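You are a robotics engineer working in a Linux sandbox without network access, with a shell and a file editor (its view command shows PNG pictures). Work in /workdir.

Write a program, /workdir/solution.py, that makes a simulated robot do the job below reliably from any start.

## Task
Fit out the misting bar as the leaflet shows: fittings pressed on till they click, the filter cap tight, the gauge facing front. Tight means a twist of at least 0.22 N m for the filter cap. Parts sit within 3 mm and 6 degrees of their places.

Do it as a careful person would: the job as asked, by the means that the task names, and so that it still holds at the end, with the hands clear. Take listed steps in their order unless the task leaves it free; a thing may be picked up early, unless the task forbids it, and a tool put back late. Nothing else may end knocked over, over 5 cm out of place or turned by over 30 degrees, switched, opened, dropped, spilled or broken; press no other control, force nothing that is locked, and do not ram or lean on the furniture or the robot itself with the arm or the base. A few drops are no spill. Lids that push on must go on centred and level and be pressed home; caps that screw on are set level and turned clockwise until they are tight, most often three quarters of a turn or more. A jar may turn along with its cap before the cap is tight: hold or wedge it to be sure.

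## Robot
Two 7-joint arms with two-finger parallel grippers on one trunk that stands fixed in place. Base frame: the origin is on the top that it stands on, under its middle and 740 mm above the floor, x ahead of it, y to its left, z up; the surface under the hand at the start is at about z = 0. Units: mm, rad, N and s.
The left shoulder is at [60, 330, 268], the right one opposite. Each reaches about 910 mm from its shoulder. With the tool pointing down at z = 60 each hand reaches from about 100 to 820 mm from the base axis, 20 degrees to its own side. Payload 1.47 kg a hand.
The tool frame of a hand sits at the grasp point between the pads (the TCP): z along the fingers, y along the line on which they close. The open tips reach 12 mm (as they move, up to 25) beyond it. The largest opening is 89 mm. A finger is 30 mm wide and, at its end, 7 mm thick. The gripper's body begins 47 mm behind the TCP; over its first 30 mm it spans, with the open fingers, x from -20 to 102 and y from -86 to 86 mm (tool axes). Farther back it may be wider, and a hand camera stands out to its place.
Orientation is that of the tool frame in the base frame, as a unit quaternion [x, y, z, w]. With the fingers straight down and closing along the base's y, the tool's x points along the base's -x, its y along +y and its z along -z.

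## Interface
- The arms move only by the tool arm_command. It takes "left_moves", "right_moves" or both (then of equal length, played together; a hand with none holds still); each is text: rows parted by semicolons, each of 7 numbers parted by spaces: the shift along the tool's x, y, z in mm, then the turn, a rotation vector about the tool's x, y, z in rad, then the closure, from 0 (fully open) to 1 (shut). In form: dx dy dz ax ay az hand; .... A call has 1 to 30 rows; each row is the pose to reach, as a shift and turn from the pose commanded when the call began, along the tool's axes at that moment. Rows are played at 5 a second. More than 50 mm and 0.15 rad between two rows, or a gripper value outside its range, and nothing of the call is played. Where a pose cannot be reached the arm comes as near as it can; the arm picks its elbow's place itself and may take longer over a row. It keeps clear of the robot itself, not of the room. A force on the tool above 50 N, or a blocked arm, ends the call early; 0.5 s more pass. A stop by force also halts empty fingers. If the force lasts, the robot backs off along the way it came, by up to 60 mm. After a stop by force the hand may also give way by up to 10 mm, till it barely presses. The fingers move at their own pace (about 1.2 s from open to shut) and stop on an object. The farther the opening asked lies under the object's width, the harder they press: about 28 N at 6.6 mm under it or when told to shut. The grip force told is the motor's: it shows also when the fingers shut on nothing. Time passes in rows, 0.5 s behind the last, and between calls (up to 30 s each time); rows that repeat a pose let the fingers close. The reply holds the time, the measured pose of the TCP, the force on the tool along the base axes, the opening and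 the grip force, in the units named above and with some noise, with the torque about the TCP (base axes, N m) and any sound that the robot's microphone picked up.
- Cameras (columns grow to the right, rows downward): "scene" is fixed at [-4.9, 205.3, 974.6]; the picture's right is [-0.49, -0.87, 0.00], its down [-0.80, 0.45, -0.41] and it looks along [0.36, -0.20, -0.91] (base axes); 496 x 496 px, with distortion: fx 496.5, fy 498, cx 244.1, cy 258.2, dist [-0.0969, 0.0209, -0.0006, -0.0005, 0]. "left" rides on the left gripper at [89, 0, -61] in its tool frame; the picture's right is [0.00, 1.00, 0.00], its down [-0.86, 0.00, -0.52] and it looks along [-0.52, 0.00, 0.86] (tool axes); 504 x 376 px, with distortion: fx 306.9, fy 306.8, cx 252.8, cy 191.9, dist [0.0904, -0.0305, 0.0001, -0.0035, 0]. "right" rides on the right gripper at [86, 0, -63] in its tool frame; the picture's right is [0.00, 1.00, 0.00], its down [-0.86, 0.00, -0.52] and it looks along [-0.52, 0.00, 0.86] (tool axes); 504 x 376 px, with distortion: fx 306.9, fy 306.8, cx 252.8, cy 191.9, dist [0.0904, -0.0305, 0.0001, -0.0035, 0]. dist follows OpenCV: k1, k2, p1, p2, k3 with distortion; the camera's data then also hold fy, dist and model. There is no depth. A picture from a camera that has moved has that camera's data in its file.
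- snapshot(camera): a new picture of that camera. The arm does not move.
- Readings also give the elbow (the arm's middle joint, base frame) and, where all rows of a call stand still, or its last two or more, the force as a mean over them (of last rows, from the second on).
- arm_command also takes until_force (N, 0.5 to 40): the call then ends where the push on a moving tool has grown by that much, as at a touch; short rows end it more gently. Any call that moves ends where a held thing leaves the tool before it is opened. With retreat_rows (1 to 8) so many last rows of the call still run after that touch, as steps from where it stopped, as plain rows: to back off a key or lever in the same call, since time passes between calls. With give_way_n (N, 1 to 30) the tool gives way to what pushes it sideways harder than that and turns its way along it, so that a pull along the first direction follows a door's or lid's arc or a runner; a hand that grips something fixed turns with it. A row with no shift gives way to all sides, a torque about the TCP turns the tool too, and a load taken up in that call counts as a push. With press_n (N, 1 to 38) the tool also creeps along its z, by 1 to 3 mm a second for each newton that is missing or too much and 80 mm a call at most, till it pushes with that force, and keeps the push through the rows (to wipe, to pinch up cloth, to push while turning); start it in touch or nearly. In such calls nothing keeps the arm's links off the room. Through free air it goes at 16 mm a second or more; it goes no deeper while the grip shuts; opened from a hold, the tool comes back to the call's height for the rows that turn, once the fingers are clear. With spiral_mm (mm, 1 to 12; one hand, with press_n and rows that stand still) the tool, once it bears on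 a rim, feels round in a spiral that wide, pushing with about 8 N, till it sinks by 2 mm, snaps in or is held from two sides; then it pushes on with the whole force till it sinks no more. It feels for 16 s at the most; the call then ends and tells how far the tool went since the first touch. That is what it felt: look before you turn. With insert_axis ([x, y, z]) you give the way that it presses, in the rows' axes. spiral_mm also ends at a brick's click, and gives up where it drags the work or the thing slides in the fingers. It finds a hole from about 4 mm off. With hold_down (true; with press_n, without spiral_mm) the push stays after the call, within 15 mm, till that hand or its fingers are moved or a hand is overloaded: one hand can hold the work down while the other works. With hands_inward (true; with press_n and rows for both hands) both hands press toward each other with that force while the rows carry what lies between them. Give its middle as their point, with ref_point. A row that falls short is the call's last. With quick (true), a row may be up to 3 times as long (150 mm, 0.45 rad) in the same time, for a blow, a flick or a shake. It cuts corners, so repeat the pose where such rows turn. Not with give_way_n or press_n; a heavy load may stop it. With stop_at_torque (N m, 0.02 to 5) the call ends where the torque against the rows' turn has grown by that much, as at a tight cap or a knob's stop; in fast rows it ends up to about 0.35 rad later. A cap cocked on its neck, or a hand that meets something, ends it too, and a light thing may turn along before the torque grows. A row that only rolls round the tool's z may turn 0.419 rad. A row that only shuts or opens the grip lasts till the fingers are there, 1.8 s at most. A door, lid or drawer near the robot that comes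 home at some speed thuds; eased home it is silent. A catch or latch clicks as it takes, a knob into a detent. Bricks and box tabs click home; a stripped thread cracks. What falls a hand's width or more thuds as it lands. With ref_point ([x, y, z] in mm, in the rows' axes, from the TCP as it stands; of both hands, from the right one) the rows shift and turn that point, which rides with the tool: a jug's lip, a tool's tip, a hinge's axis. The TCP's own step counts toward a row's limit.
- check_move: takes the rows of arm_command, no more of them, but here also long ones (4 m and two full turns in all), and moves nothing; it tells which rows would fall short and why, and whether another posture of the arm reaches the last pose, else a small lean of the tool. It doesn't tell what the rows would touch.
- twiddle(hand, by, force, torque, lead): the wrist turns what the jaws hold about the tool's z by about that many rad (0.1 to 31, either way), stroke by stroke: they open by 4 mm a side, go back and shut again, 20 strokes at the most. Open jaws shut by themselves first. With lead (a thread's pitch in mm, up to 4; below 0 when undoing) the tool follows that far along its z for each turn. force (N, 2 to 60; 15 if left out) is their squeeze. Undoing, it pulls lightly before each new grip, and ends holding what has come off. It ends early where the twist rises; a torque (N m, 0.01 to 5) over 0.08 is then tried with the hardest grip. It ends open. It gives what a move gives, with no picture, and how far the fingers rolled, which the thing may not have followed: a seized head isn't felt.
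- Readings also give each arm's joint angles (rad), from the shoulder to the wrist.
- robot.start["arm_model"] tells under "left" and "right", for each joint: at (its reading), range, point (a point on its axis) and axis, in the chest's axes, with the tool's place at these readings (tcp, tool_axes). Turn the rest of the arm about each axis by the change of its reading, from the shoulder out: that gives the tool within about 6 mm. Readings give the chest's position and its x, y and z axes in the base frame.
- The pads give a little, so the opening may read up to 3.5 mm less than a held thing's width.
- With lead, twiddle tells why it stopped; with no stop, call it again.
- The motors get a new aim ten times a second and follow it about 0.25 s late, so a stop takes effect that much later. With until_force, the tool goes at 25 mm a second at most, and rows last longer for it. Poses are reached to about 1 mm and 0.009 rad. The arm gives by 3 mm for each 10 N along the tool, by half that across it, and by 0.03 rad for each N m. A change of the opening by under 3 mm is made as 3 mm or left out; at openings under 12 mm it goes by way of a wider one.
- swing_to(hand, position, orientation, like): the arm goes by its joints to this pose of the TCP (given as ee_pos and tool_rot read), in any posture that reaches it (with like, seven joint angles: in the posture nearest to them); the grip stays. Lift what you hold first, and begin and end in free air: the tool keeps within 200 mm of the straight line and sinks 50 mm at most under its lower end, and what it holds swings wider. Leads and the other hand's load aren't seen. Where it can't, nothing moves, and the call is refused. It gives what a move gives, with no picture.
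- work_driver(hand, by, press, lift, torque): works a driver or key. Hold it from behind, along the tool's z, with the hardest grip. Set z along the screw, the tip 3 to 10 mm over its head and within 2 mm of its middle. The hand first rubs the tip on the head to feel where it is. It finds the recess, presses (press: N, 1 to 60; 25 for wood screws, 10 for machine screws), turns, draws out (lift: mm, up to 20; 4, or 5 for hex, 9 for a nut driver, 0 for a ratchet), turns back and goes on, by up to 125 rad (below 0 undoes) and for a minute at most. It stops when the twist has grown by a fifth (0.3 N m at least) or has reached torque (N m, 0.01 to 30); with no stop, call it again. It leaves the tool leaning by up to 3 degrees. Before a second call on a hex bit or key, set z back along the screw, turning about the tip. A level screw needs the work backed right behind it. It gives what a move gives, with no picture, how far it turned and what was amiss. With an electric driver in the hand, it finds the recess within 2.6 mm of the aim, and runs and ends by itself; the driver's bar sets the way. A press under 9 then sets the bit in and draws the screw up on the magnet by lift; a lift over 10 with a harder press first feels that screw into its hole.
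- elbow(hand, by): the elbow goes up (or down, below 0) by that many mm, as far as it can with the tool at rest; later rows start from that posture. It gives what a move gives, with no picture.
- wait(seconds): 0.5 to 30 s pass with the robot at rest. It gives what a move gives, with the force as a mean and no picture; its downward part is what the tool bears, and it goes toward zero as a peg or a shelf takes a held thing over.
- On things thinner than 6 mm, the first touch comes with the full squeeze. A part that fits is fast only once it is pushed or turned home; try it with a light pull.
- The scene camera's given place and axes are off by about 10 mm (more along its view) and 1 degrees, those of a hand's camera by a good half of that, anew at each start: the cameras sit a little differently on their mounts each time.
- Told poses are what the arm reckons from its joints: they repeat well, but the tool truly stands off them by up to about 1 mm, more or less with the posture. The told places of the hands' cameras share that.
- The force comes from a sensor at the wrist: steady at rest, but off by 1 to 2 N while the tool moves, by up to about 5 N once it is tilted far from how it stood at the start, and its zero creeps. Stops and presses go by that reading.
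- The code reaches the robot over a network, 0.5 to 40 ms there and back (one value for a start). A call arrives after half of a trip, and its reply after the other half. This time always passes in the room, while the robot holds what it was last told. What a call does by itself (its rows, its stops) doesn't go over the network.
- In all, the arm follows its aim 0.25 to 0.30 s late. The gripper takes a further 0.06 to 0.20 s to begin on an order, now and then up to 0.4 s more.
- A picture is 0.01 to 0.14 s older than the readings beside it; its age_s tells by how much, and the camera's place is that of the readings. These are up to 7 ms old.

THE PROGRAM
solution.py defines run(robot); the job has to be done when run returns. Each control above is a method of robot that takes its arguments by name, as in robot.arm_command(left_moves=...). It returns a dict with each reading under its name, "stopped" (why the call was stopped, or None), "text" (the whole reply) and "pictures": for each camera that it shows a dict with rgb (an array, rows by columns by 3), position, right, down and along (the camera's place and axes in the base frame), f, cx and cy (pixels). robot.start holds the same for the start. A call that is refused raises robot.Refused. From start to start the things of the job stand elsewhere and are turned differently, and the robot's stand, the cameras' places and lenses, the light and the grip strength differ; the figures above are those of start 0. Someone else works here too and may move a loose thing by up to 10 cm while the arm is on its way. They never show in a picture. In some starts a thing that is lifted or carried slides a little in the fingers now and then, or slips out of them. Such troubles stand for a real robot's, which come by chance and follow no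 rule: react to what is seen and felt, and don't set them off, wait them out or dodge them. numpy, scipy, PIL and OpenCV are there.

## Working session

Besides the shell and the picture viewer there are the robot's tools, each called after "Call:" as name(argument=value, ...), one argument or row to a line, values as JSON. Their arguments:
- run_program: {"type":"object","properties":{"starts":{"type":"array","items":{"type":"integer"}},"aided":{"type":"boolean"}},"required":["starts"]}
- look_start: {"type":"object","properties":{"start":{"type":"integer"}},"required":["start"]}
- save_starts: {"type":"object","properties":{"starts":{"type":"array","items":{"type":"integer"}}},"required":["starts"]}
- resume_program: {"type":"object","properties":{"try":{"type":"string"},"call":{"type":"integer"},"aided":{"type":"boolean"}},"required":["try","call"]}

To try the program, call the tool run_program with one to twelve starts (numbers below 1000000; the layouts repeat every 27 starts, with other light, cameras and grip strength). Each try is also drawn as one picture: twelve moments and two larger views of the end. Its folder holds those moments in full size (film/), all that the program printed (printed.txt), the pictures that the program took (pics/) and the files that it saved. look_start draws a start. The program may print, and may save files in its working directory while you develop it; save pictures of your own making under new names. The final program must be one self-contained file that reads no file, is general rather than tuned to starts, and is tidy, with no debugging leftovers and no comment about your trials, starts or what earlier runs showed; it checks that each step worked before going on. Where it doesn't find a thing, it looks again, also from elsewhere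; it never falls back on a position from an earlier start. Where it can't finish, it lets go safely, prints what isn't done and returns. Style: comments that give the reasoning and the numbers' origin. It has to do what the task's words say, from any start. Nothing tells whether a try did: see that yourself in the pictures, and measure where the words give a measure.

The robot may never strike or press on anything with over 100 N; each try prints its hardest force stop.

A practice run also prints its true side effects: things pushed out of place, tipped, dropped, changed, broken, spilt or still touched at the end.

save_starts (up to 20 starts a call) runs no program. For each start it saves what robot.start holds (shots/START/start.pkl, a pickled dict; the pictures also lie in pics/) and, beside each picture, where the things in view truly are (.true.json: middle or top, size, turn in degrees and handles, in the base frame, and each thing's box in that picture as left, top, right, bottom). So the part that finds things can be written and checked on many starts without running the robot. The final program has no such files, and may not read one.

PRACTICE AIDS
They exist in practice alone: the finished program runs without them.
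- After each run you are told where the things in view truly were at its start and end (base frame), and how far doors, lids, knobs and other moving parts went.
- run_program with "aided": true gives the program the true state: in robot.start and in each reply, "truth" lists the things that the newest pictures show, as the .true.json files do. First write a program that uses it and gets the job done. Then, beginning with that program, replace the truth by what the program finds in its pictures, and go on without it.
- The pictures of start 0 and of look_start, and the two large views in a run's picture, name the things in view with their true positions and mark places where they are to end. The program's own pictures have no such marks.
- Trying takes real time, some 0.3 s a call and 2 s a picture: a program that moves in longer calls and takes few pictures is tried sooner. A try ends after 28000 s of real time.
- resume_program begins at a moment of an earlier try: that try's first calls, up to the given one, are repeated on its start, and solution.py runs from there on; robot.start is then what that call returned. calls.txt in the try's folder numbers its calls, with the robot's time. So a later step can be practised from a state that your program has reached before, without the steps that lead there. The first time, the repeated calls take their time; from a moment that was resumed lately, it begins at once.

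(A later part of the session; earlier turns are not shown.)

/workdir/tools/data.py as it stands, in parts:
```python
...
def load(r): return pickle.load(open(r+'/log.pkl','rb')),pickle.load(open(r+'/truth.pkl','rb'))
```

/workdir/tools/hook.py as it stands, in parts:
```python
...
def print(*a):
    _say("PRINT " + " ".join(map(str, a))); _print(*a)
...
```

```bash
cd /workdir; cut -c1-170 runs/021_start0/trace.txt | grep -v "swing\|snapshot\|still_there(\|check_grasp(\|spot(" | sed -n 28,260p | sed 's/  */ /g'
```

```text
 61 t 126.8 c 42 still_there -> True err[1.1 -0.5 -0.9] tilt 94.2/91 at[318 316 17]
 62 t 133.1 c 42 . arm_c l n6 {'until_force': 6.0} p[393.4 360.3 130.5] f[0.0 0.1 0.0] tz0.02 g33.6
 63 t 133.1 c 42 still_there -> True err[0.1 -0.5 -0.2] tilt 0.1/0 at[390 349 74]
 63 t 133.1 c 42 still_there -> True err[0.2 -1.0 0.4] tilt 0.0/0 at[390 289 61]
 63 t 133.1 c 42 still_there -> True err[0.4 -0.3 -0.9] tilt 94.2/91 at[317 316 17]
 64 t 134.4 c 42 . arm_c l n2 {'until_force': 6.0} p[395.3 359.1 115.1] f[0.1 0.3 -0.5] tz0.02 g33.6
 65 t 137.0 c 42 . arm_c l n10 {'until_force': 4} p[394.4 359.2 86.5] f[-0.1 0.7 -0.2] tz0.04 g33.6
 66 t 138.6 c 42 . arm_c l n1 p[394.5 359.2 86.4] f[-0.2 0.5 -0.2] tz0.05 g12.9
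 67 t 140.0 c 42 . arm_c l n4 p[395.0 359.8 111.4] f[-0.1 0.3 -0.7] tz0.02 g12.9
 68 t 141.4 c 42 . arm_c l n4 p[395.3 358.8 270.6] f[0.2 0.2 -0.4] tz0.00 g12.9
 68 t 141.4 c 42 insert(green riser)
 68 t 141.4 c 42 bring_over(., 57.30)
 70 t 143.7 c 42 still_there -> True err[-1.4 -1.3] yaw-0.1 at[276 -34 37]
 70 t 143.7 c 42 check_grasp XX Setback: the green riser is not to be seen between the pads
 70 t 143.7 c 42 bring_over XX Setback: the green riser is not to be seen between the pads
 70 t 143.7 c 42 insert XX Setback: the green riser is not to be seen between the pads
 70 t 143.7 c 42 mount XX Setback: the green riser is not to be seen between the pads
 70 t 143.7 c 42 PRINT green riser: the green riser is not to be seen between the pads
 70 t 143.7 c 42 recover(green riser, .)
 70 t 143.7 c 42 lay_down(.)
 70 t 143.7 c 42 bring_over(., 31.78)
 72 t 146.0 c 43 still_there -> True err[1.3 -1.2 0.4] tilt 0.0/0 at[391 289 61]
 72 t 146.0 c 43 still_there -> True err[2.7 -0.5 -0.9] tilt 94.2/90 at[319 316 17]
 72 t 146.0 c 43 still_there -> True err[0.7 -1.2 -0.7] tilt 91.6/90 at[324 241 17]
 72 t 146.0 c 43 check_grasp -> 0.88 err[-0.6 -0.8 0.2] tilt 0.1/0
 73 t 152.5 c 43 . arm_c l n6 {'until_force': 6.0} p[393.7 359.4 127.4] f[-0.1 0.3 0.1] tz0.03 g12.9
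 74 t 152.5 c 43 still_there -> True err[0.2 -0.7 0.4] tilt 0.0/0 at[390 289 61]
 74 t 152.5 c 43 still_there -> True err[1.4 0.1 -0.9] tilt 94.2/90 at[317 316 17]
 74 t 152.5 c 43 still_there -> True err[-0.5 -0.9 -0.7] tilt 91.6/90 at[323 241 17]
 74 t 152.5 c 43 check_grasp -> 0.50 err[-0.5 -0.7 0.6] tilt 0.1/0
 75 t 154.0 c 43 . arm_c l n1 {'until_force': 6.0} p[392.9 359.6 107.0] f[0.3 0.4 -0.2] tz-0.01 g12.9
 75 t 154.0 c 43 bring_over -> (@[393.3 359.6 86.6],33.60)
 76 t 155.7 c 43 . arm_c l n12 {'until_force': 3} p[393.4 359.5 100.4] f[0.0 0.6 -0.1] tz0.02 g12.9 STOP stopped in row 6 (left hand): the force on the tool chan
 76 t 155.7 c 43 let_go(33.60)
 77 t 156.9 c 43 . arm_c l n1 p[393.6 359.6 100.4] f[0.0 0.3 -0.6] tz0.01 g33.6
 78 t 158.1 c 43 . arm_c l n3 p[393.0 359.4 120.1] f[-0.2 0.2 -0.6] tz0.01 g33.6
 79 t 159.3 c 43 . arm_c l n3 p[392.9 359.1 220.2] f[0.2 0.4 -0.5] tz0.01 g33.6
 79 t 159.3 c 43 find(green riser, [390.4 349.5 87.6])
 85 t 164.9 c 45 spot -> False
 91 t 172.6 c 45 spot -> False
 97 t 178.8 c 46 spot -> False
 103 t 188.2 c 47 spot -> True err[0.3 -3.6 8.8] tilt 93.7/91 at[485 516 19]
 109 t 195.3 c 49 spot -> True err[2.0 0.1 -0.5] tilt 91.1/91 at[487 520 10]
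 109 t 195.3 c 49 mount(green riser)
 109 t 195.3 c 49 take(green riser, <l c3.7 phi75 lean16d w13 o27 h1.4 q[-0.4 0.4 0.0 1.9 -0.1 1.1 -0.1]>)
 110 t 198.2 c 49 . arm_c l n1 p[505.7 552.7 165.3] f[0.1 0.1 -0.1] tz0.01 g26.3
 112 t 199.6 c 49 still_there -> True err[2.8 0.2 -0.5] tilt 91.1/91 at[488 520 10]
 113 t 206.0 c 49 . arm_c l n6 {'until_force': 6.0} p[489.6 520.8 76.2] f[-0.3 -0.1 -0.3] tz0.01 g26.3
 114 t 206.0 c 49 still_there -> True err[2.7 -0.2 -0.5] tilt 91.1/91 at[488 520 10]
 115 t 207.3 c 49 . arm_c l n1 {'until_force': 6.0} p[489.6 520.1 61.1] f[-0.4 -0.2 0.3] tz0.01 g26.3
 116 t 209.9 c 49 . arm_c l n10 {'until_force': 4} p[489.4 519.5 31.8] f[-0.3 0.0 -0.1] tz0.01 g26.3
 117 t 211.2 c 49 . arm_c l n1 p[489.4 519.5 31.8] f[0.0 -0.2 0.1] tz0.00 g12.9
 118 t 212.6 c 49 . arm_c l n4 p[489.4 519.1 56.5] f[-0.3 0.0 -0.2] tz0.00 g12.9
 119 t 214.2 c 49 . arm_c l n5 p[489.5 520.4 226.8] f[-0.1 0.0 0.2] tz0.01 g12.9
 119 t 214.2 c 49 insert(green riser)
 119 t 214.2 c 49 bring_over(., 57.30)
 121 t 218.4 c 49 still_there -> True err[-1.4 -1.3] yaw-0.1 at[276 -34 37]
 121 t 218.4 c 50 check_grasp -> 1.18 err[-0.1 -0.3 0.8] tilt 0.4/0
 122 t 223.9 c 50 . arm_c l n5 {'until_force': 6.0} p[303.4 -75.8 142.0] f[-0.1 0.3 -1.1] tz-0.04 g12.9
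 123 t 223.9 c 50 still_there -> True err[-0.3 -0.7] yaw0.2 at[277 -34 37]
 123 t 223.9 c 50 check_grasp -> 0.31 err[-0.2 -0.9 1.4] tilt 0.1/1
 124 t 225.4 c 50 . arm_c l n1 {'until_force': 6.0} p[305.2 -75.0 120.8] f[0.3 -0.1 -1.3] tz0.04 g12.9
 124 t 225.4 c 50 bring_over -> (@[304.8 -75.5 103.8],33.60)
 125 t 227.8 c 50 . arm_c l n9 {'until_force': 5} p[304.8 -75.3 104.6] f[0.3 0.2 -1.3] tz0.00 g12.9
 125 t 227.8 c 50 let_go(33.60)
 126 t 229.0 c 50 . arm_c l n1 p[304.8 -75.4 104.6] f[0.2 0.4 -1.0] tz-0.03 g33.6
 127 t 230.2 c 50 . arm_c l n3 p[304.1 -75.2 124.3] f[0.2 0.3 -1.4] tz-0.03 g33.6
 128 t 231.4 c 50 . arm_c l n3 p[304.6 -74.8 220.7] f[0.4 0.3 -1.5] tz-0.02 g33.6
 128 t 231.4 c 50 press(green riser)
 128 t 231.4 c 50 touch_top(green riser)
 129 t 234.1 c 51 . arm_c l n1 p[304.6 -75.1 220.3] f[0.0 0.0 -1.1] tz0.01 g0.0
 129 t 234.1 c 51 come_over(green riser, <l c0.0 phi0 lean0u w0 o0 h0.0 q[1.0 0.0 0.0 1.9 0.0 1.2 1.2]>)
 131 t 236.5 c 51 still_there -> True err[-1.2 -0.3] yaw-0.4 at[276 -33 37]
 131 t 236.5 c 51 come_over -> @[324.9 -70.6 188.4]
 132 t 243.0 c 51 . arm_c l n6 {'until_force': 6.0} p[324.2 -70.4 198.9] f[-0.2 -0.2 -0.1] tz0.00 g0.0
 133 t 245.1 c 51 . arm_c l n8 {'until_force': 3} p[325.1 -71.7 189.8] f[-0.4 0.0 0.5] tz0.00 g0.0 STOP stopped in row 8 (left hand): the force on the tool change
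 133 t 245.1 c 51 touch_top -> @[324.9 -70.6 188.4]
 134 t 245.8 c 51 . arm_c l n1 p[325.7 -72.3 189.6] f[-0.4 0.1 4.5] tz0.00 g0.0
 135 t 246.6 c 51 . arm_c l n1 p[325.8 -72.3 189.5] f[-0.4 0.2 10.2] tz0.00 g0.0
 136 t 247.4 c 51 . arm_c l n1 p[325.0 -72.8 189.5] f[-0.7 0.3 14.5] tz0.01 g0.0
 137 t 248.2 c 51 . arm_c l n1 p[325.3 -71.4 188.6] f[-1.5 2.3 19.2] tz0.01 g0.0 HEARD snap
 138 t 249.0 c 51 . arm_c l n1 p[323.6 -68.2 188.6] f[0.0 -1.6 2.3] tz-0.01 g0.0
 139 t 249.8 c 51 . arm_c l n1 p[322.7 -67.6 196.7] f[-0.1 0.0 -0.6] tz0.00 g0.0
 140 t 250.6 c 51 . arm_c l n1 p[323.0 -67.5 220.9] f[-0.3 -0.2 -0.2] tz0.00 g0.0
 140 t 250.6 c 51 fit_out -> True
 140 t 250.6 c 51 fit_out(yellow riser)
 140 t 250.6 c 51 mount(yellow riser)
 140 t 250.6 c 56 take(yellow riser, <l c1.4 phi30 lean30u w13 o34 h1.0 q[-0.2 -0.1 0.0 2.4 0.4 1.2 -2.5]>)
 141 t 257.3 c 56 . arm_c l n1 p[322.9 -67.6 220.5] f[-0.2 -0.3 -0.2] tz0.00 g33.9
 143 t 262.1 c 56 still_there -> True err[0.3 -0.5 0.4] tilt 0.0/0 at[390 289 61]
 143 t 262.1 c 56 still_there -> True err[0.8 -0.0 -0.9] tilt 94.2/90 at[318 316 17]
 143 t 262.1 c 56 still_there -> True err[2.0 0.1 -0.3] tilt 90.5/90 at[469 238 9]
 143 t 262.1 c 56 still_there -> True err[-0.3 -1.0 -0.7] tilt 91.6/90 at[323 241 17]
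 144 t 268.4 c 56 . arm_c l n6 {'until_force': 6.0} p[394.7 299.3 112.0] f[-0.1 0.1 0.0] tz0.04 g33.9
 145 t 268.4 c 57 still_there -> True err[-0.1 -0.3 0.4] tilt 0.0/0 at[390 290 61]
 145 t 268.4 c 57 still_there -> True err[0.1 0.8 -0.9] tilt 94.2/90 at[317 317 17]
 145 t 268.4 c 57 still_there -> True err[1.9 0.2 -0.3] tilt 90.5/90 at[469 238 9]
 145 t 268.4 c 57 still_there -> True err[-0.8 -0.6 -0.7] tilt 91.6/90 at[322 241 17]
 146 t 269.7 c 57 . arm_c l n2 {'until_force': 6.0} p[395.9 298.6 96.4] f[-0.3 0.4 -0.1] tz0.06 g33.9
 147 t 272.3 c 57 . arm_c l n10 {'until_force': 4} p[395.7 299.4 67.1] f[-0.4 0.2 -0.2] tz0.05 g33.9
 148 t 273.7 c 57 . arm_c l n1 p[395.9 299.4 67.1] f[0.4 0.0 0.0] tz0.07 g12.9
 149 t 275.1 c 57 . arm_c l n4 p[395.0 299.8 92.6] f[0.1 0.5 -0.7] tz0.03 g12.9
 150 t 276.6 c 57 . arm_c l n4 p[395.2 298.9 250.9] f[-0.1 0.3 -0.3] tz0.04 g12.9
 150 t 276.6 c 57 insert(yellow riser)
 150 t 276.6 c 57 bring_over(., 57.30)
 152 t 282.9 c 57 still_there -> True err[-1.0 -0.1] yaw-0.0 at[276 -33 37]
 152 t 282.9 c 57 check_grasp -> 1.34 err[-0.5 -0.0 -0.3] tilt 0.9/0
 153 t 288.3 c 57 . arm_c l n5 {'until_force': 6.0} p[249.1 -78.3 134.0] f[-0.2 -0.2 -0.3] tz-0.01 g12.9
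 154 t 288.3 c 57 still_there -> True err[-0.4 -0.2] yaw-0.1 at[277 -33 37]
 154 t 288.3 c 57 check_grasp -> 9.88 err[1.6 0.8 -6.8] tilt 6.7/1
 155 t 289.5 c 57 . arm_c l n1 {'until_force': 6.0} p[248.7 -78.5 122.2] f[0.1 -0.2 -0.4] tz0.02 g12.9
 155 t 289.5 c 57 bring_over -> (@[249.1 -78.5 103.9],33.60)
 156 t 291.9 c 57 . arm_c l n10 {'until_force': 5} p[249.1 -78.3 110.5] f[0.1 -0.1 0.1] tz0.01 g12.9 STOP stopped in row 9 (left hand): the force on the tool chan
 156 t 291.9 c 57 let_go(33.60)
 157 t 293.3 c 57 . arm_c l n1 p[249.1 -78.3 110.4] f[-0.2 -0.3 -0.2] tz0.00 g33.6
 158 t 294.5 c 57 . arm_c l n3 p[248.7 -78.5 130.7] f[-0.1 -0.2 -0.4] tz0.00 g33.6
 159 t 295.7 c 57 . arm_c l n3 p[248.7 -78.8 220.3] f[0.1 -0.3 -0.2] tz0.01 g33.6
 159 t 295.7 c 57 press(yellow riser)
 159 t 295.7 c 57 touch_top(yellow riser)
 160 t 298.4 c 58 . arm_c l n1 p[248.9 -79.1 219.9] f[-0.1 -0.4 -0.3] tz0.01 g0.0
 160 t 298.4 c 58 come_over(yellow riser, <l c0.0 phi0 lean0u w0 o0 h0.0 q[1.1 -0.1 0.0 2.1 0.0 1.1 1.1]>)
 162 t 300.6 c 58 still_there -> True err[-1.6 -0.9] yaw-0.3 at[275 -34 37]
 162 t 300.6 c 58 come_over -> @[254.6 -69.5 163.4]
 163 t 306.9 c 58 . arm_c l n6 {'until_force': 6.0} p[253.7 -69.1 179.6] f[-0.1 -0.2 -0.1] tz0.00 g0.0
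 164 t 309.7 c 58 . arm_c l n11 {'until_force': 3} p[254.5 -70.0 159.1] f[-0.4 -0.2 -0.2] tz0.01 g0.0
 164 t 309.7 c 58 touch_top XX Setback: the yellow riser is not in its seat
 164 t 309.7 c 58 press XX Setback: the yellow riser is not in its seat
 164 t 309.7 c 58 PRINT yellow riser: the yellow riser is not in its seat
 164 t 309.7 c 58 recover(yellow riser, .)
 165 t 310.5 c 58 . arm_c l n1 p[255.1 -70.0 169.7] f[-0.2 0.0 -0.2] tz0.00 g0.0
 166 t 311.5 c 58 . arm_c l n2 p[254.8 -69.5 220.4] f[-0.4 0.0 0.1] tz0.00 g0.0
 166 t 311.5 c 58 seated(yellow riser)
 170 t 315.1 c 59 still_there -> True err[-0.6 -0.6] yaw-0.2 at[276 -34 37]
 170 t 315.1 c 59 seated -> False
 170 t 315.1 c 59 find(yellow riser, [254.6 -69.5 96.2])
 176 t 322.0 c 59 spot -> False
 182 t 330.5 c 60 spot -> False
 188 t 336.1 c 61 spot -> False
 194 t 345.3 c 61 spot -> False
 201 t 355.1 c 63 spot -> False
 201 t 355.1 c 63 find XX Lost: the yellow riser is nowhere to be seen
 201 t 355.1 c 63 recover XX Lost: the yellow riser is nowhere to be seen
 201 t 355.1 c 63 PRINT yellow riser: the yellow riser is nowhere to be seen
 201 t 355.1 c 63 find(yellow riser)
 207 t 362.7 c 63 spot -> False
 213 t 368.7 c 64 spot -> False
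 222 t 384.2 c 65 spot -> False
 230 t 396.3 c 66 spot -> False
 230 t 396.3 c 66 find XX Lost: the yellow riser is nowhere to be seen
 230 t 396.3 c 66 PRINT yellow riser: the yellow riser is nowhere to be seen
 230 t 396.3 c 66 fit_out -> False
 230 t 396.3 c 66 fit_out(red riser)
 230 t 396.3 c 66 mount(red riser)
 230 t 396.3 c 67 take(red riser, <l c3.1 phi45 lean38u w13 o34 h1.7 q[0.1 -0.1 0.0 2.6 0.8 1.0 -2.1]>)
 231 t 399.2 c 67 . arm_c l n1 p[-185.2 444.3 343.2] f[-0.2 0.5 -0.7] tz-0.04 g33.9
 236 t 408.6 c 67 still_there -> True err[0.9 -1.6] yaw0.3 at[278 -35 37]
 236 t 408.6 c 67 still_there -> True err[1.0 -0.8 -0.9] tilt 81.9/79 at[332 172 13]
 236 t 408.6 c 67 still_there -> True err[1.6 -1.1 -0.4] tilt 0.0/0 at[417 151 8]
 236 t 408.6 c 67 still_there -> True err[-0.1 -0.3 -0.7] tilt 91.6/90 at[322 242 17]
 237 t 415.1 c 67 . arm_c l n6 {'until_force': 6.0} p[337.0 175.9 80.2] f[-0.5 0.5 0.2] tz0.09 g33.9
 238 t 415.1 c 67 still_there -> True err[0.9 -1.6] yaw0.3 at[278 -35 37]
 238 t 415.1 c 67 still_there -> True err[0.5 -0.6 -0.9] tilt 81.9/79 at[332 172 13]
 238 t 415.1 c 67 still_there -> True err[1.5 -0.8 -0.4] tilt 0.0/0 at[417 151 8]
 238 t 415.1 c 67 still_there -> True err[-0.1 -0.3 -0.7] tilt 91.6/90 at[322 242 17]
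 239 t 416.4 c 67 . arm_c l n1 {'until_force': 6.0} p[336.4 175.0 65.2] f[-0.7 0.5 -0.3] tz0.11 g33.9
 240 t 419.0 c 67 . arm_c l n10 {'until_force': 4} p[336.2 174.8 35.3] f[-0.2 0.5 0.0] tz0.07 g33.9
 241 t 420.4 c 67 . arm_c l n1 p[336.1 174.8 35.3] f[-0.3 0.6 0.1] tz0.08 g12.9
 242 t 421.8 c 67 . arm_c l n4 p[336.3 174.5 60.3] f[-0.2 0.7 -0.5] tz0.07 g12.9
 243 t 423.4 c 67 . arm_c l n5 p[335.4 174.8 230.1] f[-0.3 0.8 -0.1] tz0.09 g12.9
 243 t 423.4 c 67 insert(red riser)
 243 t 423.4 c 67 bring_over(., 57.30)
 245 t 426.7 c 67 still_there -> True err[0.9 -1.6] yaw0.3 at[278 -35 37]
 245 t 426.7 c 67 check_grasp -> 0.52 err[-1.7 0.3 0.8] tilt 0.1/3
 246 t 432.3 c 67 . arm_c l n5 {'until_force': 6.0} p[193.3 -89.6 121.9] f[0.0 -0.5 -0.1] tz0.01 g12.9
 247 t 432.3 c 67 still_there -> True err[-1.6 0.2] yaw-0.2 at[275 -33 37]
 247 t 432.3 c 67 check_grasp -> 1.29 err[-2.3 1.7 -0.2] tilt 0.1/3
 248 t 433.8 c 67 . arm_c l n1 {'until_force': 6.0} p[190.8 -88.2 102.3] f[-0.3 -0.5 0.1] tz-0.02 g12.9
 248 t 433.8 c 67 bring_over -> (@[190.9 -88.3 84.3],33.60)
 249 t 436.4 c 67 . arm_c l n10 {'until_force': 5} p[190.5 -88.1 84.6] f[-0.5 0.5 0.1] tz0.02 g12.9
 249 t 436.4 c 67 let_go(33.60)
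 250 t 437.6 c 67 . arm_c l n1 p[191.6 -88.6 84.6] f[0.0 -0.5 0.0] tz0.00 g33.6
 251 t 438.8 c 67 . arm_c l n3 p[191.3 -88.5 104.9] f[-0.1 -0.3 -0.5] tz0.00 g33.6
 252 t 440.0 c 67 . arm_c l n3 p[191.6 -88.8 220.1] f[0.0 -0.5 -0.3] tz0.01 g33.6
 252 t 440.0 c 67 press(red riser)
 252 t 440.0 c 67 touch_top(red riser)
 253 t 442.7 c 69 . arm_c l n1 p[191.5 -88.9 219.7] f[-0.1 -0.6 -0.4] tz-0.01 g0.0
 253 t 442.7 c 69 come_over(red riser, <l c0.0 phi0 lean0u w0 o0 h0.0 q[1.3 -0.2 0.0 2.3 0.0 1.0 1.2]>)
 255 t 444.9 c 69 still_there -> True err[-1.0 -0.6] yaw-0.4 at[276 -34 37]
 255 t 444.9 c 69 come_over -> @[185.2 -67.4 138.4]
 256 t 451.5 c 69 . arm_c l n6 {'until_force': 6.0} p[185.1 -67.8 148.9] f[-0.2 0.2 0.1] tz0.01 g0.0
 257 t 453.4 c 69 . arm_c l n8 {'until_force': 3} p[185.2 -68.3 139.6] f[-0.3 0.2 0.5] tz0.00 g0.0 STOP stopped in row 7 (left hand): the force on the tool change
 257 t 453.4 c 69 touch_top -> @[185.2 -67.4 138.4]
 258 t 454.2 c 69 . arm_c l n1 p[185.5 -69.2 139.7] f[-0.4 0.9 6.9] tz0.01 g0.0
 259 t 455.0 c 69 . arm_c l n1 p[185.4 -68.8 139.6] f[-0.7 1.2 12.0] tz0.01 g0.0
 260 t 455.8 c 69 . arm_c l n1 p[185.2 -69.1 139.5] f[-0.4 1.9 17.2] tz0.01 g0.0
 261 t 456.6 c 69 . arm_c l n1 p[186.6 -69.6 139.2] f[-0.6 1.4 22.9] tz0.01 g0.0
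 262 t 457.4 c 69 . arm_c l n1 p[185.5 -69.5 138.9] f[0.3 1.0 27.6] tz0.00 g0.0
 263 t 458.2 c 69 . arm_c l n1 p[184.8 -67.7 138.1] f[-1.0 4.4 32.6] tz0.00 g0.0 HEARD snap
 264 t 459.0 c 69 . arm_c l n1 p[182.9 -59.3 138.2] f[-0.1 0.1 0.4] tz0.01 g0.0
 265 t 459.8 c 69 . arm_c l n1 p[182.2 -60.1 148.0] f[-0.2 0.2 0.1] tz0.00 g0.0
 266 t 460.9 c 69 . arm_c l n2 p[182.0 -59.6 220.6] f[-0.1 0.1 0.0] tz0.00 g0.0
 266 t 460.9 c 69 fit_out -> True
 266 t 460.9 c 69 fit_out(green nozzle)
 266 t 460.9 c 69 mount(green nozzle)
 266 t 460.9 c 69 take(green nozzle, <r c3.8 phi30 lean64u w18 o31 h1.5 q[1.3 0.6 0.0 1.8 -2.0 0.6 2.5]>)
 267 t 463.8 c 69 . arm_c r n1 p[-185.2 -445.3 343.3] f[0.4 -1.8 -0.7] tz0.19 g30.8
 274 t 481.3 c 69 still_there -> True err[0.4 0.3 -0.9] tilt 94.2/90 at[316 316 17]
 274 t 481.3 c 69 still_there -> True err[-0.1 -0.3 -0.7] tilt 91.6/90 at[322 242 17]
 275 t 488.4 c 69 . arm_c r n6 {'until_force': 6.0} p[311.8 312.4 79.5] f[1.3 -1.6 -1.1] tz0.30 g30.8
 276 t 488.4 c 69 still_there -> True err[0.7 0.7 -0.9] tilt 94.2/90 at[317 317 17]
 276 t 488.4 c 69 still_there -> True err[-0.1 -0.3 -0.7] tilt 91.6/90 at[322 242 17]
 277 t 489.6 c 69 . arm_c r n1 {'until_force': 6.0} p[312.7 313.2 66.1] f[1.3 -1.9 -1.1] tz0.33 g30.8
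 278 t 492.4 c 69 . arm_c r n11 {'until_force': 4} p[313.4 313.2 35.9] f[1.2 -1.6 -1.0] tz0.29 g30.8
 279 t 493.8 c 69 . arm_c r n1 p[313.4 313.3 36.0] f[1.2 -1.5 -0.6] tz0.30 g18.5
 280 t 495.1 c 69 . arm_c r n4 p[313.1 312.4 60.6] f[1.3 -1.9 -1.4] tz0.32 g18.5
 281 t 496.8 c 69 . arm_c r n5 p[312.9 311.7 223.8] f[1.4 -1.9 -1.1] tz0.33 g18.5
 281 t 496.8 c 69 insert(green nozzle)
 281 t 496.8 c 69 bring_over(., 168.20)
 283 t 500.3 c 70 still_there -> True err[1.1 1.3] yaw-0.3 at[278 -32 37]
 283 t 500.3 c 70 check_grasp -> 1.53 err[-1.1 -0.4 -2.7] tilt 0.3/4
 284 t 502.5 c 70 . arm_c r n2 {'until_force': 6.0} p[346.2 -64.6 208.2] f[0.7 1.8 0.0] tz0.14 g18.5
 285 t 502.5 c 70 still_there -> True err[0.8 1.3] yaw-0.4 at[278 -32 37]
 285 t 502.5 c 70 check_grasp -> 0.37 err[-1.9 0.4 -2.1] tilt 0.4/4
 286 t 504.1 c 70 . arm_c r n1 {'until_force': 6.0} p[346.2 -65.8 188.9] f[0.8 2.0 0.1] tz0.16 g18.5
 286 t 504.1 c 70 bring_over -> (@[346.1 -65.1 176.7],30.80)
 287 t 506.2 c 70 . arm_c r n7 {'until_force': 5} p[345.4 -65.1 178.7] f[-0.4 1.0 0.0] tz0.15 g18.5 STOP stopped in row 7 (right hand): the force on the tool chan
 287 t 506.2 c 70 let_go(30.80)
 288 t 507.4 c 70 . arm_c r n1 p[345.9 -64.7 179.1] f[0.6 1.8 0.2] tz0.14 g30.5
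 289 t 508.6 c 70 . arm_c r n3 p[346.2 -65.3 198.9] f[0.7 1.8 0.2] tz0.14 g30.5
 290 t 509.4 c 70 . arm_c r n1 p[345.8 -64.6 220.0] f[0.6 1.8 0.2] tz0.14 g30.5
 290 t 509.4 c 70 press(green nozzle)
 290 t 509.4 c 70 touch_top(green nozzle)
 291 t 512.1 c 71 . arm_c r n1 p[345.9 -64.8 220.1] f[0.5 1.9 0.2] tz0.15 g0.0
```

```bash
cd /workdir; cut -c1-190 runs/021_start0/trace.txt | grep -v "snapshot\|still_there\|check_grasp(\|spot(" | sed 's/  */ /g' | awk '$1>=290 && $1<=420'
```

```text
 290 t 509.4 c 70 . arm_c r n1 p[345.8 -64.6 220.0] f[0.6 1.8 0.2] tz0.14 g30.5
 290 t 509.4 c 70 press(green nozzle)
 290 t 509.4 c 70 touch_top(green nozzle)
 291 t 512.1 c 71 . arm_c r n1 p[345.9 -64.8 220.1] f[0.5 1.9 0.2] tz0.15 g0.0
 291 t 512.1 c 71 come_over(green nozzle, <r c0.0 phi0 lean0u w0 o0 h0.0 q[0.8 -0.4 0.0 2.2 -0.0 1.3 0.8]>)
 292 t 513.5 c 71 . swing r n1 p[326.6 -69.2 281.6] f[0.1 0.1 0.0] tz0.01 g0.0 q[0.7 -0.4 0.0 2.2 0.0 1.3 0.8]
 293 t 513.5 c 71 come_over -> @[326.3 -68.6 211.2]
 294 t 516.5 c 71 . arm_c r n3 {'until_force': 6.0} p[326.8 -68.7 223.6] f[0.1 0.1 0.2] tz0.02 g0.0
 295 t 518.3 c 71 . arm_c r n9 {'until_force': 3} p[327.0 -68.7 216.7] f[0.0 0.2 0.2] tz0.02 g0.0 STOP stopped in row 7 (right hand): the force on the tool changed by as much as was 
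 295 t 518.3 c 71 touch_top -> @[326.3 -68.6 211.2]
 296 t 519.1 c 71 . arm_c r n1 p[327.6 -68.0 216.2] f[0.1 -0.1 4.8] tz0.02 g0.0
 297 t 519.9 c 71 . arm_c r n1 p[327.5 -68.1 215.4] f[0.4 -0.3 7.7] tz0.03 g0.0
 298 t 520.7 c 71 . arm_c r n1 p[327.6 -68.5 214.2] f[0.1 -0.3 12.4] tz0.01 g0.0
 299 t 521.5 c 71 . arm_c r n1 p[327.4 -68.0 213.1] f[-0.1 -0.8 16.3] tz0.02 g0.0
 300 t 522.3 c 71 . arm_c r n1 p[326.3 -68.8 210.1] f[-2.6 -2.3 18.0] tz0.02 g0.0 HEARD snap
 301 t 523.1 c 71 . arm_c r n1 p[323.5 -72.2 210.0] f[0.1 0.1 0.9] tz0.02 g0.0
 302 t 523.9 c 71 . arm_c r n1 p[324.1 -72.1 220.1] f[0.1 0.1 0.0] tz0.02 g0.0
 302 t 523.9 c 71 fit_out -> True
 302 t 523.9 c 71 fit_out(red nozzle)
 302 t 523.9 c 71 mount(red nozzle)
 302 t 523.9 c 72 take(red nozzle, <l c4.3 phi60 lean32d w18 o24 h1.8 q[0.2 -0.0 0.0 2.5 0.2 1.3 0.0]>)
 303 t 526.3 c 72 . arm_c l n1 p[-185.3 445.1 343.0] f[0.0 0.6 -0.4] tz-0.05 g24.1
 304 t 529.2 c 72 . swing r n1 p[244.6 -596.0 267.2] f[0.8 0.4 0.5] tz0.06 g0.0 q[-1.0 -0.2 -0.0 2.1 0.0 1.6 0.8]
 305 t 531.9 c 72 . swing r n1 p[-184.9 -444.4 343.2] f[0.5 -1.8 -0.9] tz0.19 g0.0 q[-2.7 -0.1 -0.0 1.9 0.0 2.1 0.8]
 306 t 534.2 c 72 . swing l n1 p[163.4 583.2 280.2] f[-0.2 0.9 0.0] tz0.05 g24.1 q[-1.2 -0.2 -0.0 2.1 0.1 1.9 0.6]
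 307 t 536.6 c 72 . swing l n1 p[316.0 244.3 220.0] f[-0.4 0.2 0.5] tz0.06 g24.1 q[0.2 -0.2 0.0 2.3 0.2 1.6 0.1]
 309 t 542.6 c 72 . arm_c l n6 {'until_force': 6.0} p[315.3 245.7 86.5] f[-0.2 0.3 0.4] tz0.05 g24.1
 311 t 543.8 c 72 . arm_c l n1 {'until_force': 6.0} p[316.5 244.1 72.3] f[-0.4 0.2 0.6] tz0.05 g24.1
 312 t 546.6 c 72 . arm_c l n11 {'until_force': 4} p[314.9 245.0 41.2] f[-0.2 0.2 0.3] tz0.05 g24.1
 313 t 548.2 c 72 . arm_c l n1 p[315.0 244.9 41.3] f[-0.4 0.3 0.7] tz0.06 g17.9
 314 t 549.6 c 72 . arm_c l n4 p[315.4 245.2 66.2] f[-0.3 0.3 0.0] tz0.05 g17.9
 315 t 551.2 c 72 . arm_c l n5 p[314.3 246.2 228.3] f[0.0 0.3 -0.1] tz0.05 g17.9
 315 t 551.2 c 72 insert(red nozzle)
 315 t 551.2 c 72 bring_over(., 118.20)
 315 t 551.2 c 72 bring_over XX Setback: the red nozzle can't be brought to its place as it is held
 315 t 551.2 c 72 insert XX Setback: the red nozzle can't be brought to its place as it is held
 315 t 551.2 c 72 mount XX Setback: the red nozzle can't be brought to its place as it is held
 315 t 551.2 c 72 PRINT red nozzle: the red nozzle can't be brought to its place as it is held
 315 t 551.2 c 72 recover(red nozzle, .)
 315 t 551.2 c 72 lay_down(.)
 315 t 551.2 c 72 bring_over(., 22.70)
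 315 t 551.2 c 72 bring_over XX Setback: the red nozzle can't be brought to its place as it is held
 315 t 551.2 c 72 lay_down XX Setback: the red nozzle can't be brought to its place as it is held
 315 t 551.2 c 72 recover XX Setback: the red nozzle can't be brought to its place as it is held
 315 t 551.2 c 72 PRINT red nozzle: the red nozzle can't be brought to its place as it is held
 315 t 551.2 c 72 find(red nozzle)
 316 t 553.1 c 73 . swing l n1 p[282.6 179.4 294.0] f[-0.4 0.7 -0.3] tz0.01 g17.9 q[0.5 -1.0 -0.0 2.7 0.2 1.2 -0.6]
 318 t 555.9 c 73 . swing l n1 p[427.8 263.7 241.4] f[-0.2 0.6 -0.2] tz0.06 g17.9 q[-0.1 -0.1 -0.0 2.1 0.5 1.5 -0.8]
 320 t 558.7 c 73 . swing l n1 p[171.4 35.8 240.6] f[-0.2 0.1 -0.1] tz-0.01 g17.9 q[1.4 -0.1 0.1 2.2 -0.3 1.6 -2.1]
 321 t 558.7 c 74 spot -> True err[-1.9 183.4 -212.5] tilt 40.2/64 at[158 236 16]
 322 t 561.6 c 74 . swing l n1 p[244.7 237.9 140.1] f[-0.3 0.2 0.3] tz0.05 g17.9 q[0.3 -0.3 -0.0 2.6 0.2 1.4 -2.4]
 324 t 564.0 c 74 . swing l n1 p[116.3 160.9 140.0] f[0.2 0.3 0.0] tz0.01 g17.9 q[1.6 -0.5 0.0 2.8 -0.3 1.4 -2.5]
 326 t 565.8 c 74 . swing l n1 p[202.9 163.7 141.2] f[-0.3 0.0 -0.2] tz0.00 g17.9 q[0.9 -0.2 0.0 2.5 -0.1 1.4 -1.7]
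 327 t 565.8 c 75 spot -> False
 328 t 569.3 c 75 . swing l n1 p[317.0 -120.9 293.9] f[-0.2 0.5 -0.2] tz0.03 g17.9 q[0.9 0.0 0.0 1.9 0.3 1.1 -1.3]
 330 t 572.2 c 75 . swing l n1 p[427.5 -35.8 240.7] f[-0.3 0.6 -0.4] tz0.07 g17.9 q[0.6 0.1 -0.0 1.9 0.7 1.1 -0.3]
 332 t 574.0 c 75 . swing l n1 p[259.4 -32.1 338.8] f[-0.1 -0.2 0.1] tz0.01 g17.9 q[1.0 -0.2 0.0 1.9 0.1 1.4 -0.9]
 333 t 575.5 c 75 . swing l n1 p[163.2 -150.2 262.3] f[-0.2 0.4 -0.2] tz-0.02 g17.9 q[1.2 0.0 0.3 1.9 -0.3 1.2 -1.5]
 334 t 575.5 c 76 spot -> False
 335 t 579.3 c 76 . swing l n1 p[342.6 441.4 292.5] f[-0.2 0.3 -0.2] tz0.03 g17.9 q[-0.5 -0.4 -0.0 2.2 0.1 1.6 -2.1]
 337 t 581.8 c 77 . swing l n1 p[264.7 587.6 241.1] f[0.0 0.8 -0.4] tz-0.03 g17.9 q[-1.2 -0.2 0.0 2.3 0.4 1.5 -0.8]
 339 t 583.1 c 77 . swing l n1 p[301.7 584.7 336.4] f[-0.5 0.5 0.0] tz0.03 g17.9 q[-0.9 -0.2 -0.0 2.0 0.2 1.7 -1.0]
 340 t 585.3 c 77 . swing l n1 p[428.3 533.7 241.7] f[-0.4 0.8 -0.3] tz0.09 g17.9 q[-0.6 0.3 0.0 1.7 0.2 1.8 -1.2]
 341 t 585.3 c 78 spot -> False
 342 t 589.4 c 78 . swing l n1 p[40.4 665.2 358.9] f[-0.4 0.5 -0.3] tz0.02 g17.9 q[-1.7 -0.2 -0.0 1.8 0.1 1.8 -1.2]
 343 t 591.2 c 78 . swing l n1 p[-185.3 443.6 343.2] f[0.2 0.6 -0.5] tz-0.04 g17.9 q[-2.6 -0.1 -0.1 1.9 -0.0 2.1 -1.2]
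 344 t 594.6 c 78 . swing r n1 p[305.6 -465.9 292.6] f[0.4 -0.6 0.1] tz0.04 g0.0 q[-0.7 -0.7 -0.0 2.4 0.3 1.4 -1.3]
 346 t 596.7 c 78 . swing r n1 p[313.3 -298.5 269.6] f[0.4 0.7 -0.3] tz0.02 g0.0 q[0.3 -0.6 -0.0 2.4 -0.2 1.5 -1.8]
 348 t 598.7 c 78 . swing r n1 p[486.0 -370.5 225.1] f[0.9 2.2 0.1] tz0.20 g0.0 q[-0.1 0.4 -0.0 1.6 -0.0 1.8 -1.1]
 349 t 598.7 c 78 spot -> False
 349 t 598.7 c 78 find XX Lost: the red nozzle is nowhere to be seen
 349 t 598.7 c 78 PRINT red nozzle: the red nozzle is nowhere to be seen
 349 t 598.7 c 78 fit_out -> False
 349 t 598.7 c 78 fit_out(stopper)
 349 t 598.7 c 78 mount(stopper)
 349 t 598.7 c 81 rearrange(stopper)
 349 t 598.7 c 89 rearrange -> (stopper,<r c3.3 phi75 lean26u w11 o34 h1.6 q[-0.8 -0.1 0.0 2.8 -2.7 -0.9 0.2]>,.)
 349 t 598.7 c 89 take(stopper, <r c3.3 phi75 lean26u w11 o34 h1.6 q[-0.8 -0.1 0.0 2.8 -2.7 -0.9 0.2]>)
 350 t 610.3 c 89 . arm_c r n1 p[486.0 -370.6 225.0] f[0.9 2.2 0.6] tz0.21 g33.9
 351 t 612.5 c 89 . swing r n1 p[616.2 -603.6 329.9] f[0.4 0.5 -2.3] tz-0.04 g33.9 q[-0.3 0.1 -0.1 2.0 -1.1 0.6 -0.5]
 352 t 615.3 c 89 . swing r n1 p[218.6 -344.8 220.1] f[0.9 -0.4 0.4] tz0.08 g33.9 q[-0.8 -0.4 -0.0 2.6 -2.7 -1.2 0.4]
 354 t 621.2 c 89 . arm_c r n6 {'until_force': 6.0} p[218.4 -344.9 88.3] f[0.7 -0.5 0.5] tz0.07 g33.9
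 356 t 622.5 c 89 . arm_c r n1 {'until_force': 6.0} p[218.1 -344.5 73.2] f[0.9 -0.6 0.5] tz0.08 g33.9
 357 t 625.3 c 89 . arm_c r n11 {'until_force': 4} p[219.4 -345.1 43.0] f[0.9 -0.5 0.5] tz0.09 g33.9
 358 t 626.7 c 89 . arm_c r n1 p[219.3 -345.1 42.9] f[0.9 -0.5 0.5] tz0.09 g12.0
 359 t 628.1 c 89 . arm_c r n4 p[219.0 -344.6 67.8] f[0.7 -0.5 0.3] tz0.07 g12.0
 360 t 629.6 c 89 . arm_c r n5 p[219.6 -344.9 229.4] f[0.7 -0.5 0.4] tz0.07 g12.0
 360 t 629.6 c 89 lay_down(.)
 360 t 629.6 c 89 bring_over(., 31.30)
 361 t 629.6 c 89 !! swing_to refused: it found no way there; nothing moved
 362 t 629.6 c 89 !! swing_to refused: it found no way there; nothing moved
 363 t 629.6 c 89 !! swing_to refused: it found no way there; nothing moved
 364 t 629.6 c 89 !! swing_to refused: it found no way there; nothing moved
 364 t 629.6 c 89 bring_over XX Setback: no free way for the right hand
 364 t 629.6 c 89 lay_down XX Setback: no free way for the right hand
 364 t 629.6 c 89 mount XX Setback: no free way for the right hand
 364 t 629.6 c 89 PRINT stopper: no free way for the right hand
 364 t 629.6 c 89 recover(stopper, .)
 364 t 629.6 c 89 lay_down(.)
 364 t 629.6 c 89 bring_over(., 43.27)
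 365 t 630.9 c 89 . swing r n1 p[218.4 -345.4 220.2] f[0.8 -0.4 0.5] tz0.08 g12.0 q[-0.7 -0.4 -0.0 2.6 -2.8 -1.2 0.4]
 366 t 630.9 c 89 check_grasp XX Setback: the stopper is not to be seen between the pads
 366 t 630.9 c 89 bring_over XX Setback: the stopper is not to be seen between the pads
 366 t 630.9 c 89 lay_down XX Setback: the stopper is not to be seen between the pads
 366 t 630.9 c 89 recover XX Setback: the stopper is not to be seen between the pads
 366 t 630.9 c 89 PRINT stopper: the stopper is not to be seen between the pads
 366 t 630.9 c 89 find(stopper)
 367 t 633.0 c 89 . swing r n1 p[504.4 -229.1 299.9] f[0.9 -1.8 -1.3] tz0.26 g12.0 q[-0.2 -0.3 0.0 2.4 -2.0 -0.5 0.7]
 368 t 633.0 c 89 !! swing_to refused: it found no way there; nothing moved
 369 t 633.0 c 89 !! swing_to refused: it found no way there; nothing moved
 370 t 633.0 c 89 !! swing_to refused: it found no way there; nothing moved
 371 t 633.0 c 89 !! swing_to refused: it found no way there; nothing moved
 372 t 633.0 c 89 !! swing_to refused: it found no way there; nothing moved
 373 t 633.0 c 89 !! swing_to refused: it found no way there; nothing moved
 374 t 633.0 c 90 !! swing_to refused: it found no way there; nothing moved
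 375 t 633.0 c 90 !! swing_to refused: it found no way there; nothing moved
 376 t 633.0 c 90 !! swing_to refused: it found no way there; nothing moved
 377 t 633.0 c 90 !! swing_to refused: it found no way there; nothing moved
 378 t 633.0 c 90 !! swing_to refused: it found no way there; nothing moved
 379 t 633.0 c 90 !! swing_to refused: it found no way there; nothing moved
 380 t 633.0 c 90 !! swing_to refused: it found no way there; nothing moved
 381 t 633.0 c 90 !! swing_to refused: it found no way there; nothing moved
 382 t 633.0 c 90 !! swing_to refused: it found no way there; nothing moved
 383 t 633.0 c 90 !! swing_to refused: it found no way there; nothing moved
 384 t 633.0 c 90 !! swing_to refused: it found no way there; nothing moved
 385 t 633.0 c 90 !! swing_to refused: it found no way there; nothing moved
 386 t 633.0 c 90 !! swing_to refused: it found no way there; nothing moved
 387 t 633.0 c 90 !! swing_to refused: it found no way there; nothing moved
 388 t 633.0 c 91 !! swing_to refused: it found no way there; nothing moved
 389 t 633.0 c 91 !! swing_to refused: it found no way there; nothing moved
 390 t 633.0 c 91 !! swing_to refused: it found no way there; nothing moved
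 391 t 633.0 c 91 !! swing_to refused: it found no way there; nothing moved
 392 t 633.0 c 91 !! swing_to refused: it found no way there; nothing moved
 393 t 633.0 c 91 !! swing_to refused: it found no way there; nothing moved
 394 t 633.0 c 91 !! swing_to refused: it found no way there; nothing moved
 395 t 633.0 c 91 !! swing_to refused: it found no way there; nothing moved
 396 t 633.0 c 91 !! swing_to refused: it found no way there; nothing moved
 397 t 633.0 c 91 !! swing_to refused: it found no way there; nothing moved
 398 t 633.0 c 91 !! swing_to refused: it found no way there; nothing moved
 399 t 633.0 c 91 !! swing_to refused: it found no way there; nothing moved
 400 t 633.0 c 91 !! swing_to refused: it found no way there; nothing moved
 401 t 633.0 c 91 !! swing_to refused: it found no way there; nothing moved
 402 t 633.0 c 92 !! swing_to refused: it found no way there; nothing moved
 403 t 633.0 c 92 !! swing_to refused: it found no way there; nothing moved
 404 t 633.0 c 92 !! swing_to refused: it found no way there; nothing moved
 405 t 633.0 c 92 !! swing_to refused: it found no way there; nothing moved
 406 t 633.0 c 92 !! swing_to refused: it found no way there; nothing moved
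 407 t 633.0 c 92 !! swing_to refused: it found no way there; nothing moved
 408 t 633.0 c 92 !! swing_to refused: it found no way there; nothing moved
 409 t 633.0 c 92 !! swing_to refused: it found no way there; nothing moved
 410 t 633.0 c 92 !! swing_to refused: it found no way there; nothing moved
 411 t 633.0 c 92 !! swing_to refused: it found no way there; nothing moved
 412 t 633.0 c 92 !! swing_to refused: it found no way there; nothing moved
 413 t 633.0 c 92 !! swing_to refused: it found no way there; nothing moved
 414 t 633.0 c 92 !! swing_to refused: it found no way there; nothing moved
 415 t 633.0 c 92 !! swing_to refused: it found no way there; nothing moved
 416 t 633.0 c 92 !! swing_to refused: it found no way there; nothing moved
 417 t 633.0 c 92 !! swing_to refused: it found no way there; nothing moved
 418 t 633.0 c 93 !! swing_to refused: it found no way there; nothing moved
 419 t 633.0 c 93 !! swing_to refused: it found no way there; nothing moved
 420 t 633.0 c 93 !! swing_to refused: it found no way there; nothing moved
```

```bash
cd /workdir; cat > /tmp/a.py <<'E'
import pickle,numpy as np
np.set_printoptions(precision=2,suppress=True,linewidth=170)
s,log=pickle.load(open('runs/021_start0/log.pkl','rb'))
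last=None
seen=0
for i,(n,k,r) in enumerate(log):
    if n=='swing_to' and (350<=i<=372 or (i>372 and not isinstance(r,str) and k['hand']=='right' and i<900)):
        print(i+1,np.array(k['position']).round(),np.array(k['like']),'REF' if isinstance(r,str) else np.array(r[k['hand']+'_joint angles']))
E
python3 /tmp/a.py | head -60;  cut -c1-190 runs/021_start0/trace.txt | grep -v "snapshot\|still_there\|check_grasp(\|spot(\|refused\|swing" | sed 's/  */ /g' | awk '$1>=420' | grep -n "fit_out(" 
```

```text
351 [ 616. -604.  330.] [-0.34  0.06 -0.01  1.98 -1.12  0.59 -0.5 ] [-0.28  0.06 -0.07  1.98 -1.11  0.59 -0.5 ]
352 [ 218. -344.  220.] [-0.76 -0.41  0.    2.61 -2.75 -1.23  0.43] [-0.76 -0.41 -0.    2.61 -2.75 -1.23  0.43]
361 [ 578. -322.  394.] [ 0.44 -0.27 -0.25  2.06 -0.65  0.88  1.51] REF
362 [ 555. -462.  508.] [-0.15 -0.47 -0.01  2.2  -1.1   0.51  1.09] REF
363 [ 583. -301.  351.] [ 0.45 -0.21 -0.25  2.1  -0.59  0.82  1.45] REF
364 [ 555. -459.  508.] [-0.15 -0.47 -0.01  2.2  -1.1   0.51  1.05] REF
365 [ 219. -345.  220.] [-0.76 -0.41  0.    2.6  -2.75 -1.23  0.43] [-0.73 -0.41 -0.03  2.61 -2.75 -1.22  0.44]
367 [ 504. -229.  299.] [-0.13 -0.27 -0.02  2.36 -2.02 -0.5   0.72] [-0.17 -0.26  0.01  2.36 -2.01 -0.51  0.72]
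368 [576. -18. 387.] [ 0.57 -0.09 -0.01  2.08 -1.16  0.35  1.05] REF
369 [ 573. -291.  447.] [ 0.26 -0.33 -0.01  2.08 -0.76  0.84  0.91] REF
370 [563. -25. 383.] [ 0.55 -0.14  0.01  2.14 -1.16  0.33  1.31] REF
371 [ 516. -155.  417.] [ 0.55 -0.32  0.    2.05 -0.58  1.01  1.31] REF
372 [585.  -5. 390.] [ 0.57 -0.05  0.01  2.03 -1.16  0.35  0.8 ] REF
373 [ 524. -141.  422.] [ 0.57 -0.27  0.    1.99 -0.58  1.02  0.8 ] REF
460 [ 224. -344.  220.] [-0.5  -0.23  0.    2.46 -2.88 -1.27  0.77] [-0.49 -0.23 -0.01  2.46 -2.88 -1.27  0.77]
462 [ 496. -154.  277.] [ 0.04 -0.14 -0.01  2.26 -2.11 -0.53  0.95] [ 0.   -0.14  0.02  2.27 -2.08 -0.53  0.93]
555 [ 219. -345.  220.] [-0.76 -0.41  0.    2.6  -2.75 -1.23  0.43] [-0.75 -0.41 -0.01  2.6  -2.75 -1.23  0.44]
557 [ 505. -228.  299.] [-0.14 -0.26 -0.01  2.36 -2.02 -0.5   0.72] [-0.16 -0.26  0.01  2.36 -2.01 -0.51  0.71]
650 [ 224. -344.  220.] [-0.5  -0.23  0.    2.46 -2.88 -1.27  0.77] [-0.47 -0.23 -0.03  2.46 -2.88 -1.27  0.77]
652 [ 495. -152.  276.] [ 0.05 -0.13 -0.02  2.26 -2.11 -0.53  0.95] [ 0.01 -0.13  0.02  2.26 -2.09 -0.54  0.93]
745 [ 219. -345.  220.] [-0.76 -0.41  0.    2.6  -2.75 -1.23  0.43] [-0.74 -0.41 -0.02  2.6  -2.75 -1.22  0.44]
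747 [ 505. -229.  298.] [-0.14 -0.26 -0.01  2.36 -2.02 -0.5   0.72] [-0.16 -0.26  0.01  2.36 -2.01 -0.51  0.71]
840 [ 224. -344.  220.] [-0.5  -0.23  0.    2.46 -2.88 -1.27  0.77] [-0.48 -0.23 -0.03  2.46 -2.88 -1.27  0.77]
843 [ 404. -647.  276.] [-1.03 -0.2  -0.02  2.31 -2.16 -0.43  0.77] [-1.03 -0.2  -0.02  2.3  -2.17 -0.43  0.79]
846 [ 219. -345.  220.] [-0.76 -0.41  0.    2.6  -2.75 -1.23  0.43] [-0.75 -0.41 -0.    2.6  -2.75 -1.23  0.44]
848 [ 335. -687.  297.] [-1.24 -0.33 -0.    2.41 -2.06 -0.4   0.44] [-1.24 -0.33  0.01  2.4  -2.09 -0.4   0.47]
851 [ 219. -345.  220.] [-0.76 -0.41  0.    2.6  -2.75 -1.23  0.43] [-0.75 -0.41 -0.01  2.6  -2.75 -1.23  0.44]
853 [ 334. -687.  296.] [-1.24 -0.33 -0.    2.41 -2.06 -0.4   0.44] [-1.23 -0.33 -0.01  2.42 -2.05 -0.39  0.43]
856 [ 224. -344.  220.] [-0.5  -0.23  0.    2.46 -2.88 -1.27  0.77] [-0.5  -0.23 -0.01  2.46 -2.88 -1.27  0.76]
858 [ 403. -647.  277.] [-1.05 -0.2  -0.01  2.3  -2.16 -0.43  0.76] [-1.04 -0.2  -0.01  2.3  -2.16 -0.43  0.77]
861 [ 219. -345.  220.] [-0.76 -0.41  0.    2.6  -2.75 -1.23  0.43] [-0.75 -0.41 -0.01  2.6  -2.75 -1.23  0.43]
863 [ 333. -687.  296.] [-1.24 -0.33 -0.01  2.42 -2.06 -0.4   0.43] [-1.24 -0.33 -0.01  2.42 -2.05 -0.39  0.42]
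866 [ 224. -344.  220.] [-0.5  -0.23  0.    2.46 -2.88 -1.27  0.77] [-0.5  -0.23 -0.01  2.46 -2.88 -1.27  0.77]
868 [ 404. -647.  276.] [-1.05 -0.2  -0.    2.3  -2.16 -0.43  0.77] [-1.04 -0.2  -0.02  2.31 -2.15 -0.42  0.76]
871 [ 219. -345.  220.] [-0.76 -0.41  0.    2.6  -2.75 -1.23  0.43] [-0.76 -0.41  0.    2.6  -2.75 -1.23  0.43]
874 [ 619. -125.  391.] [ 0.56 -0.07 -0.25  2.37 -0.16 -0.44 -1.08] [ 0.45 -0.07 -0.15  2.37 -0.18 -0.44 -1.06]
875 [172. 254. 162.] [ 1.88  0.27 -0.5   2.14  2.43  0.34 -2.58] [ 1.81  0.26 -0.43  2.14  2.44  0.33 -2.61]
884 [382. 109. 429.] [ 1.53 -0.35 -0.74  2.26  1.72  0.72 -2.5 ] [ 1.46 -0.33 -0.69  2.26  1.74  0.74 -2.5 ]
886 [130. -11. 638.] [ 1.66 -0.88 -0.65  2.36  1.53  1.28 -2.44] [ 1.12 -0.66 -0.38  2.37  1.75  1.67 -2.42]
889 [254. -20. 379.] [ 0.83 -0.26 -0.1   1.92  0.41  1.68 -1.3 ] [ 0.78 -0.26 -0.05  1.92  0.42  1.68 -1.31]
890 [410.  21. 154.] [ 0.83  0.6   0.    1.42 -0.09  1.65 -0.17] [ 0.83  0.59  0.01  1.42 -0.1   1.65 -0.16]
56: 841 t 690.3 c 121 fit_out(screen)
137: 872 t 756.5 c 164 fit_out(coupling)
179: 914 t 822.7 c 168 fit_out(tap)
218: 946 t 882.6 c 170 fit_out(gauge)
```

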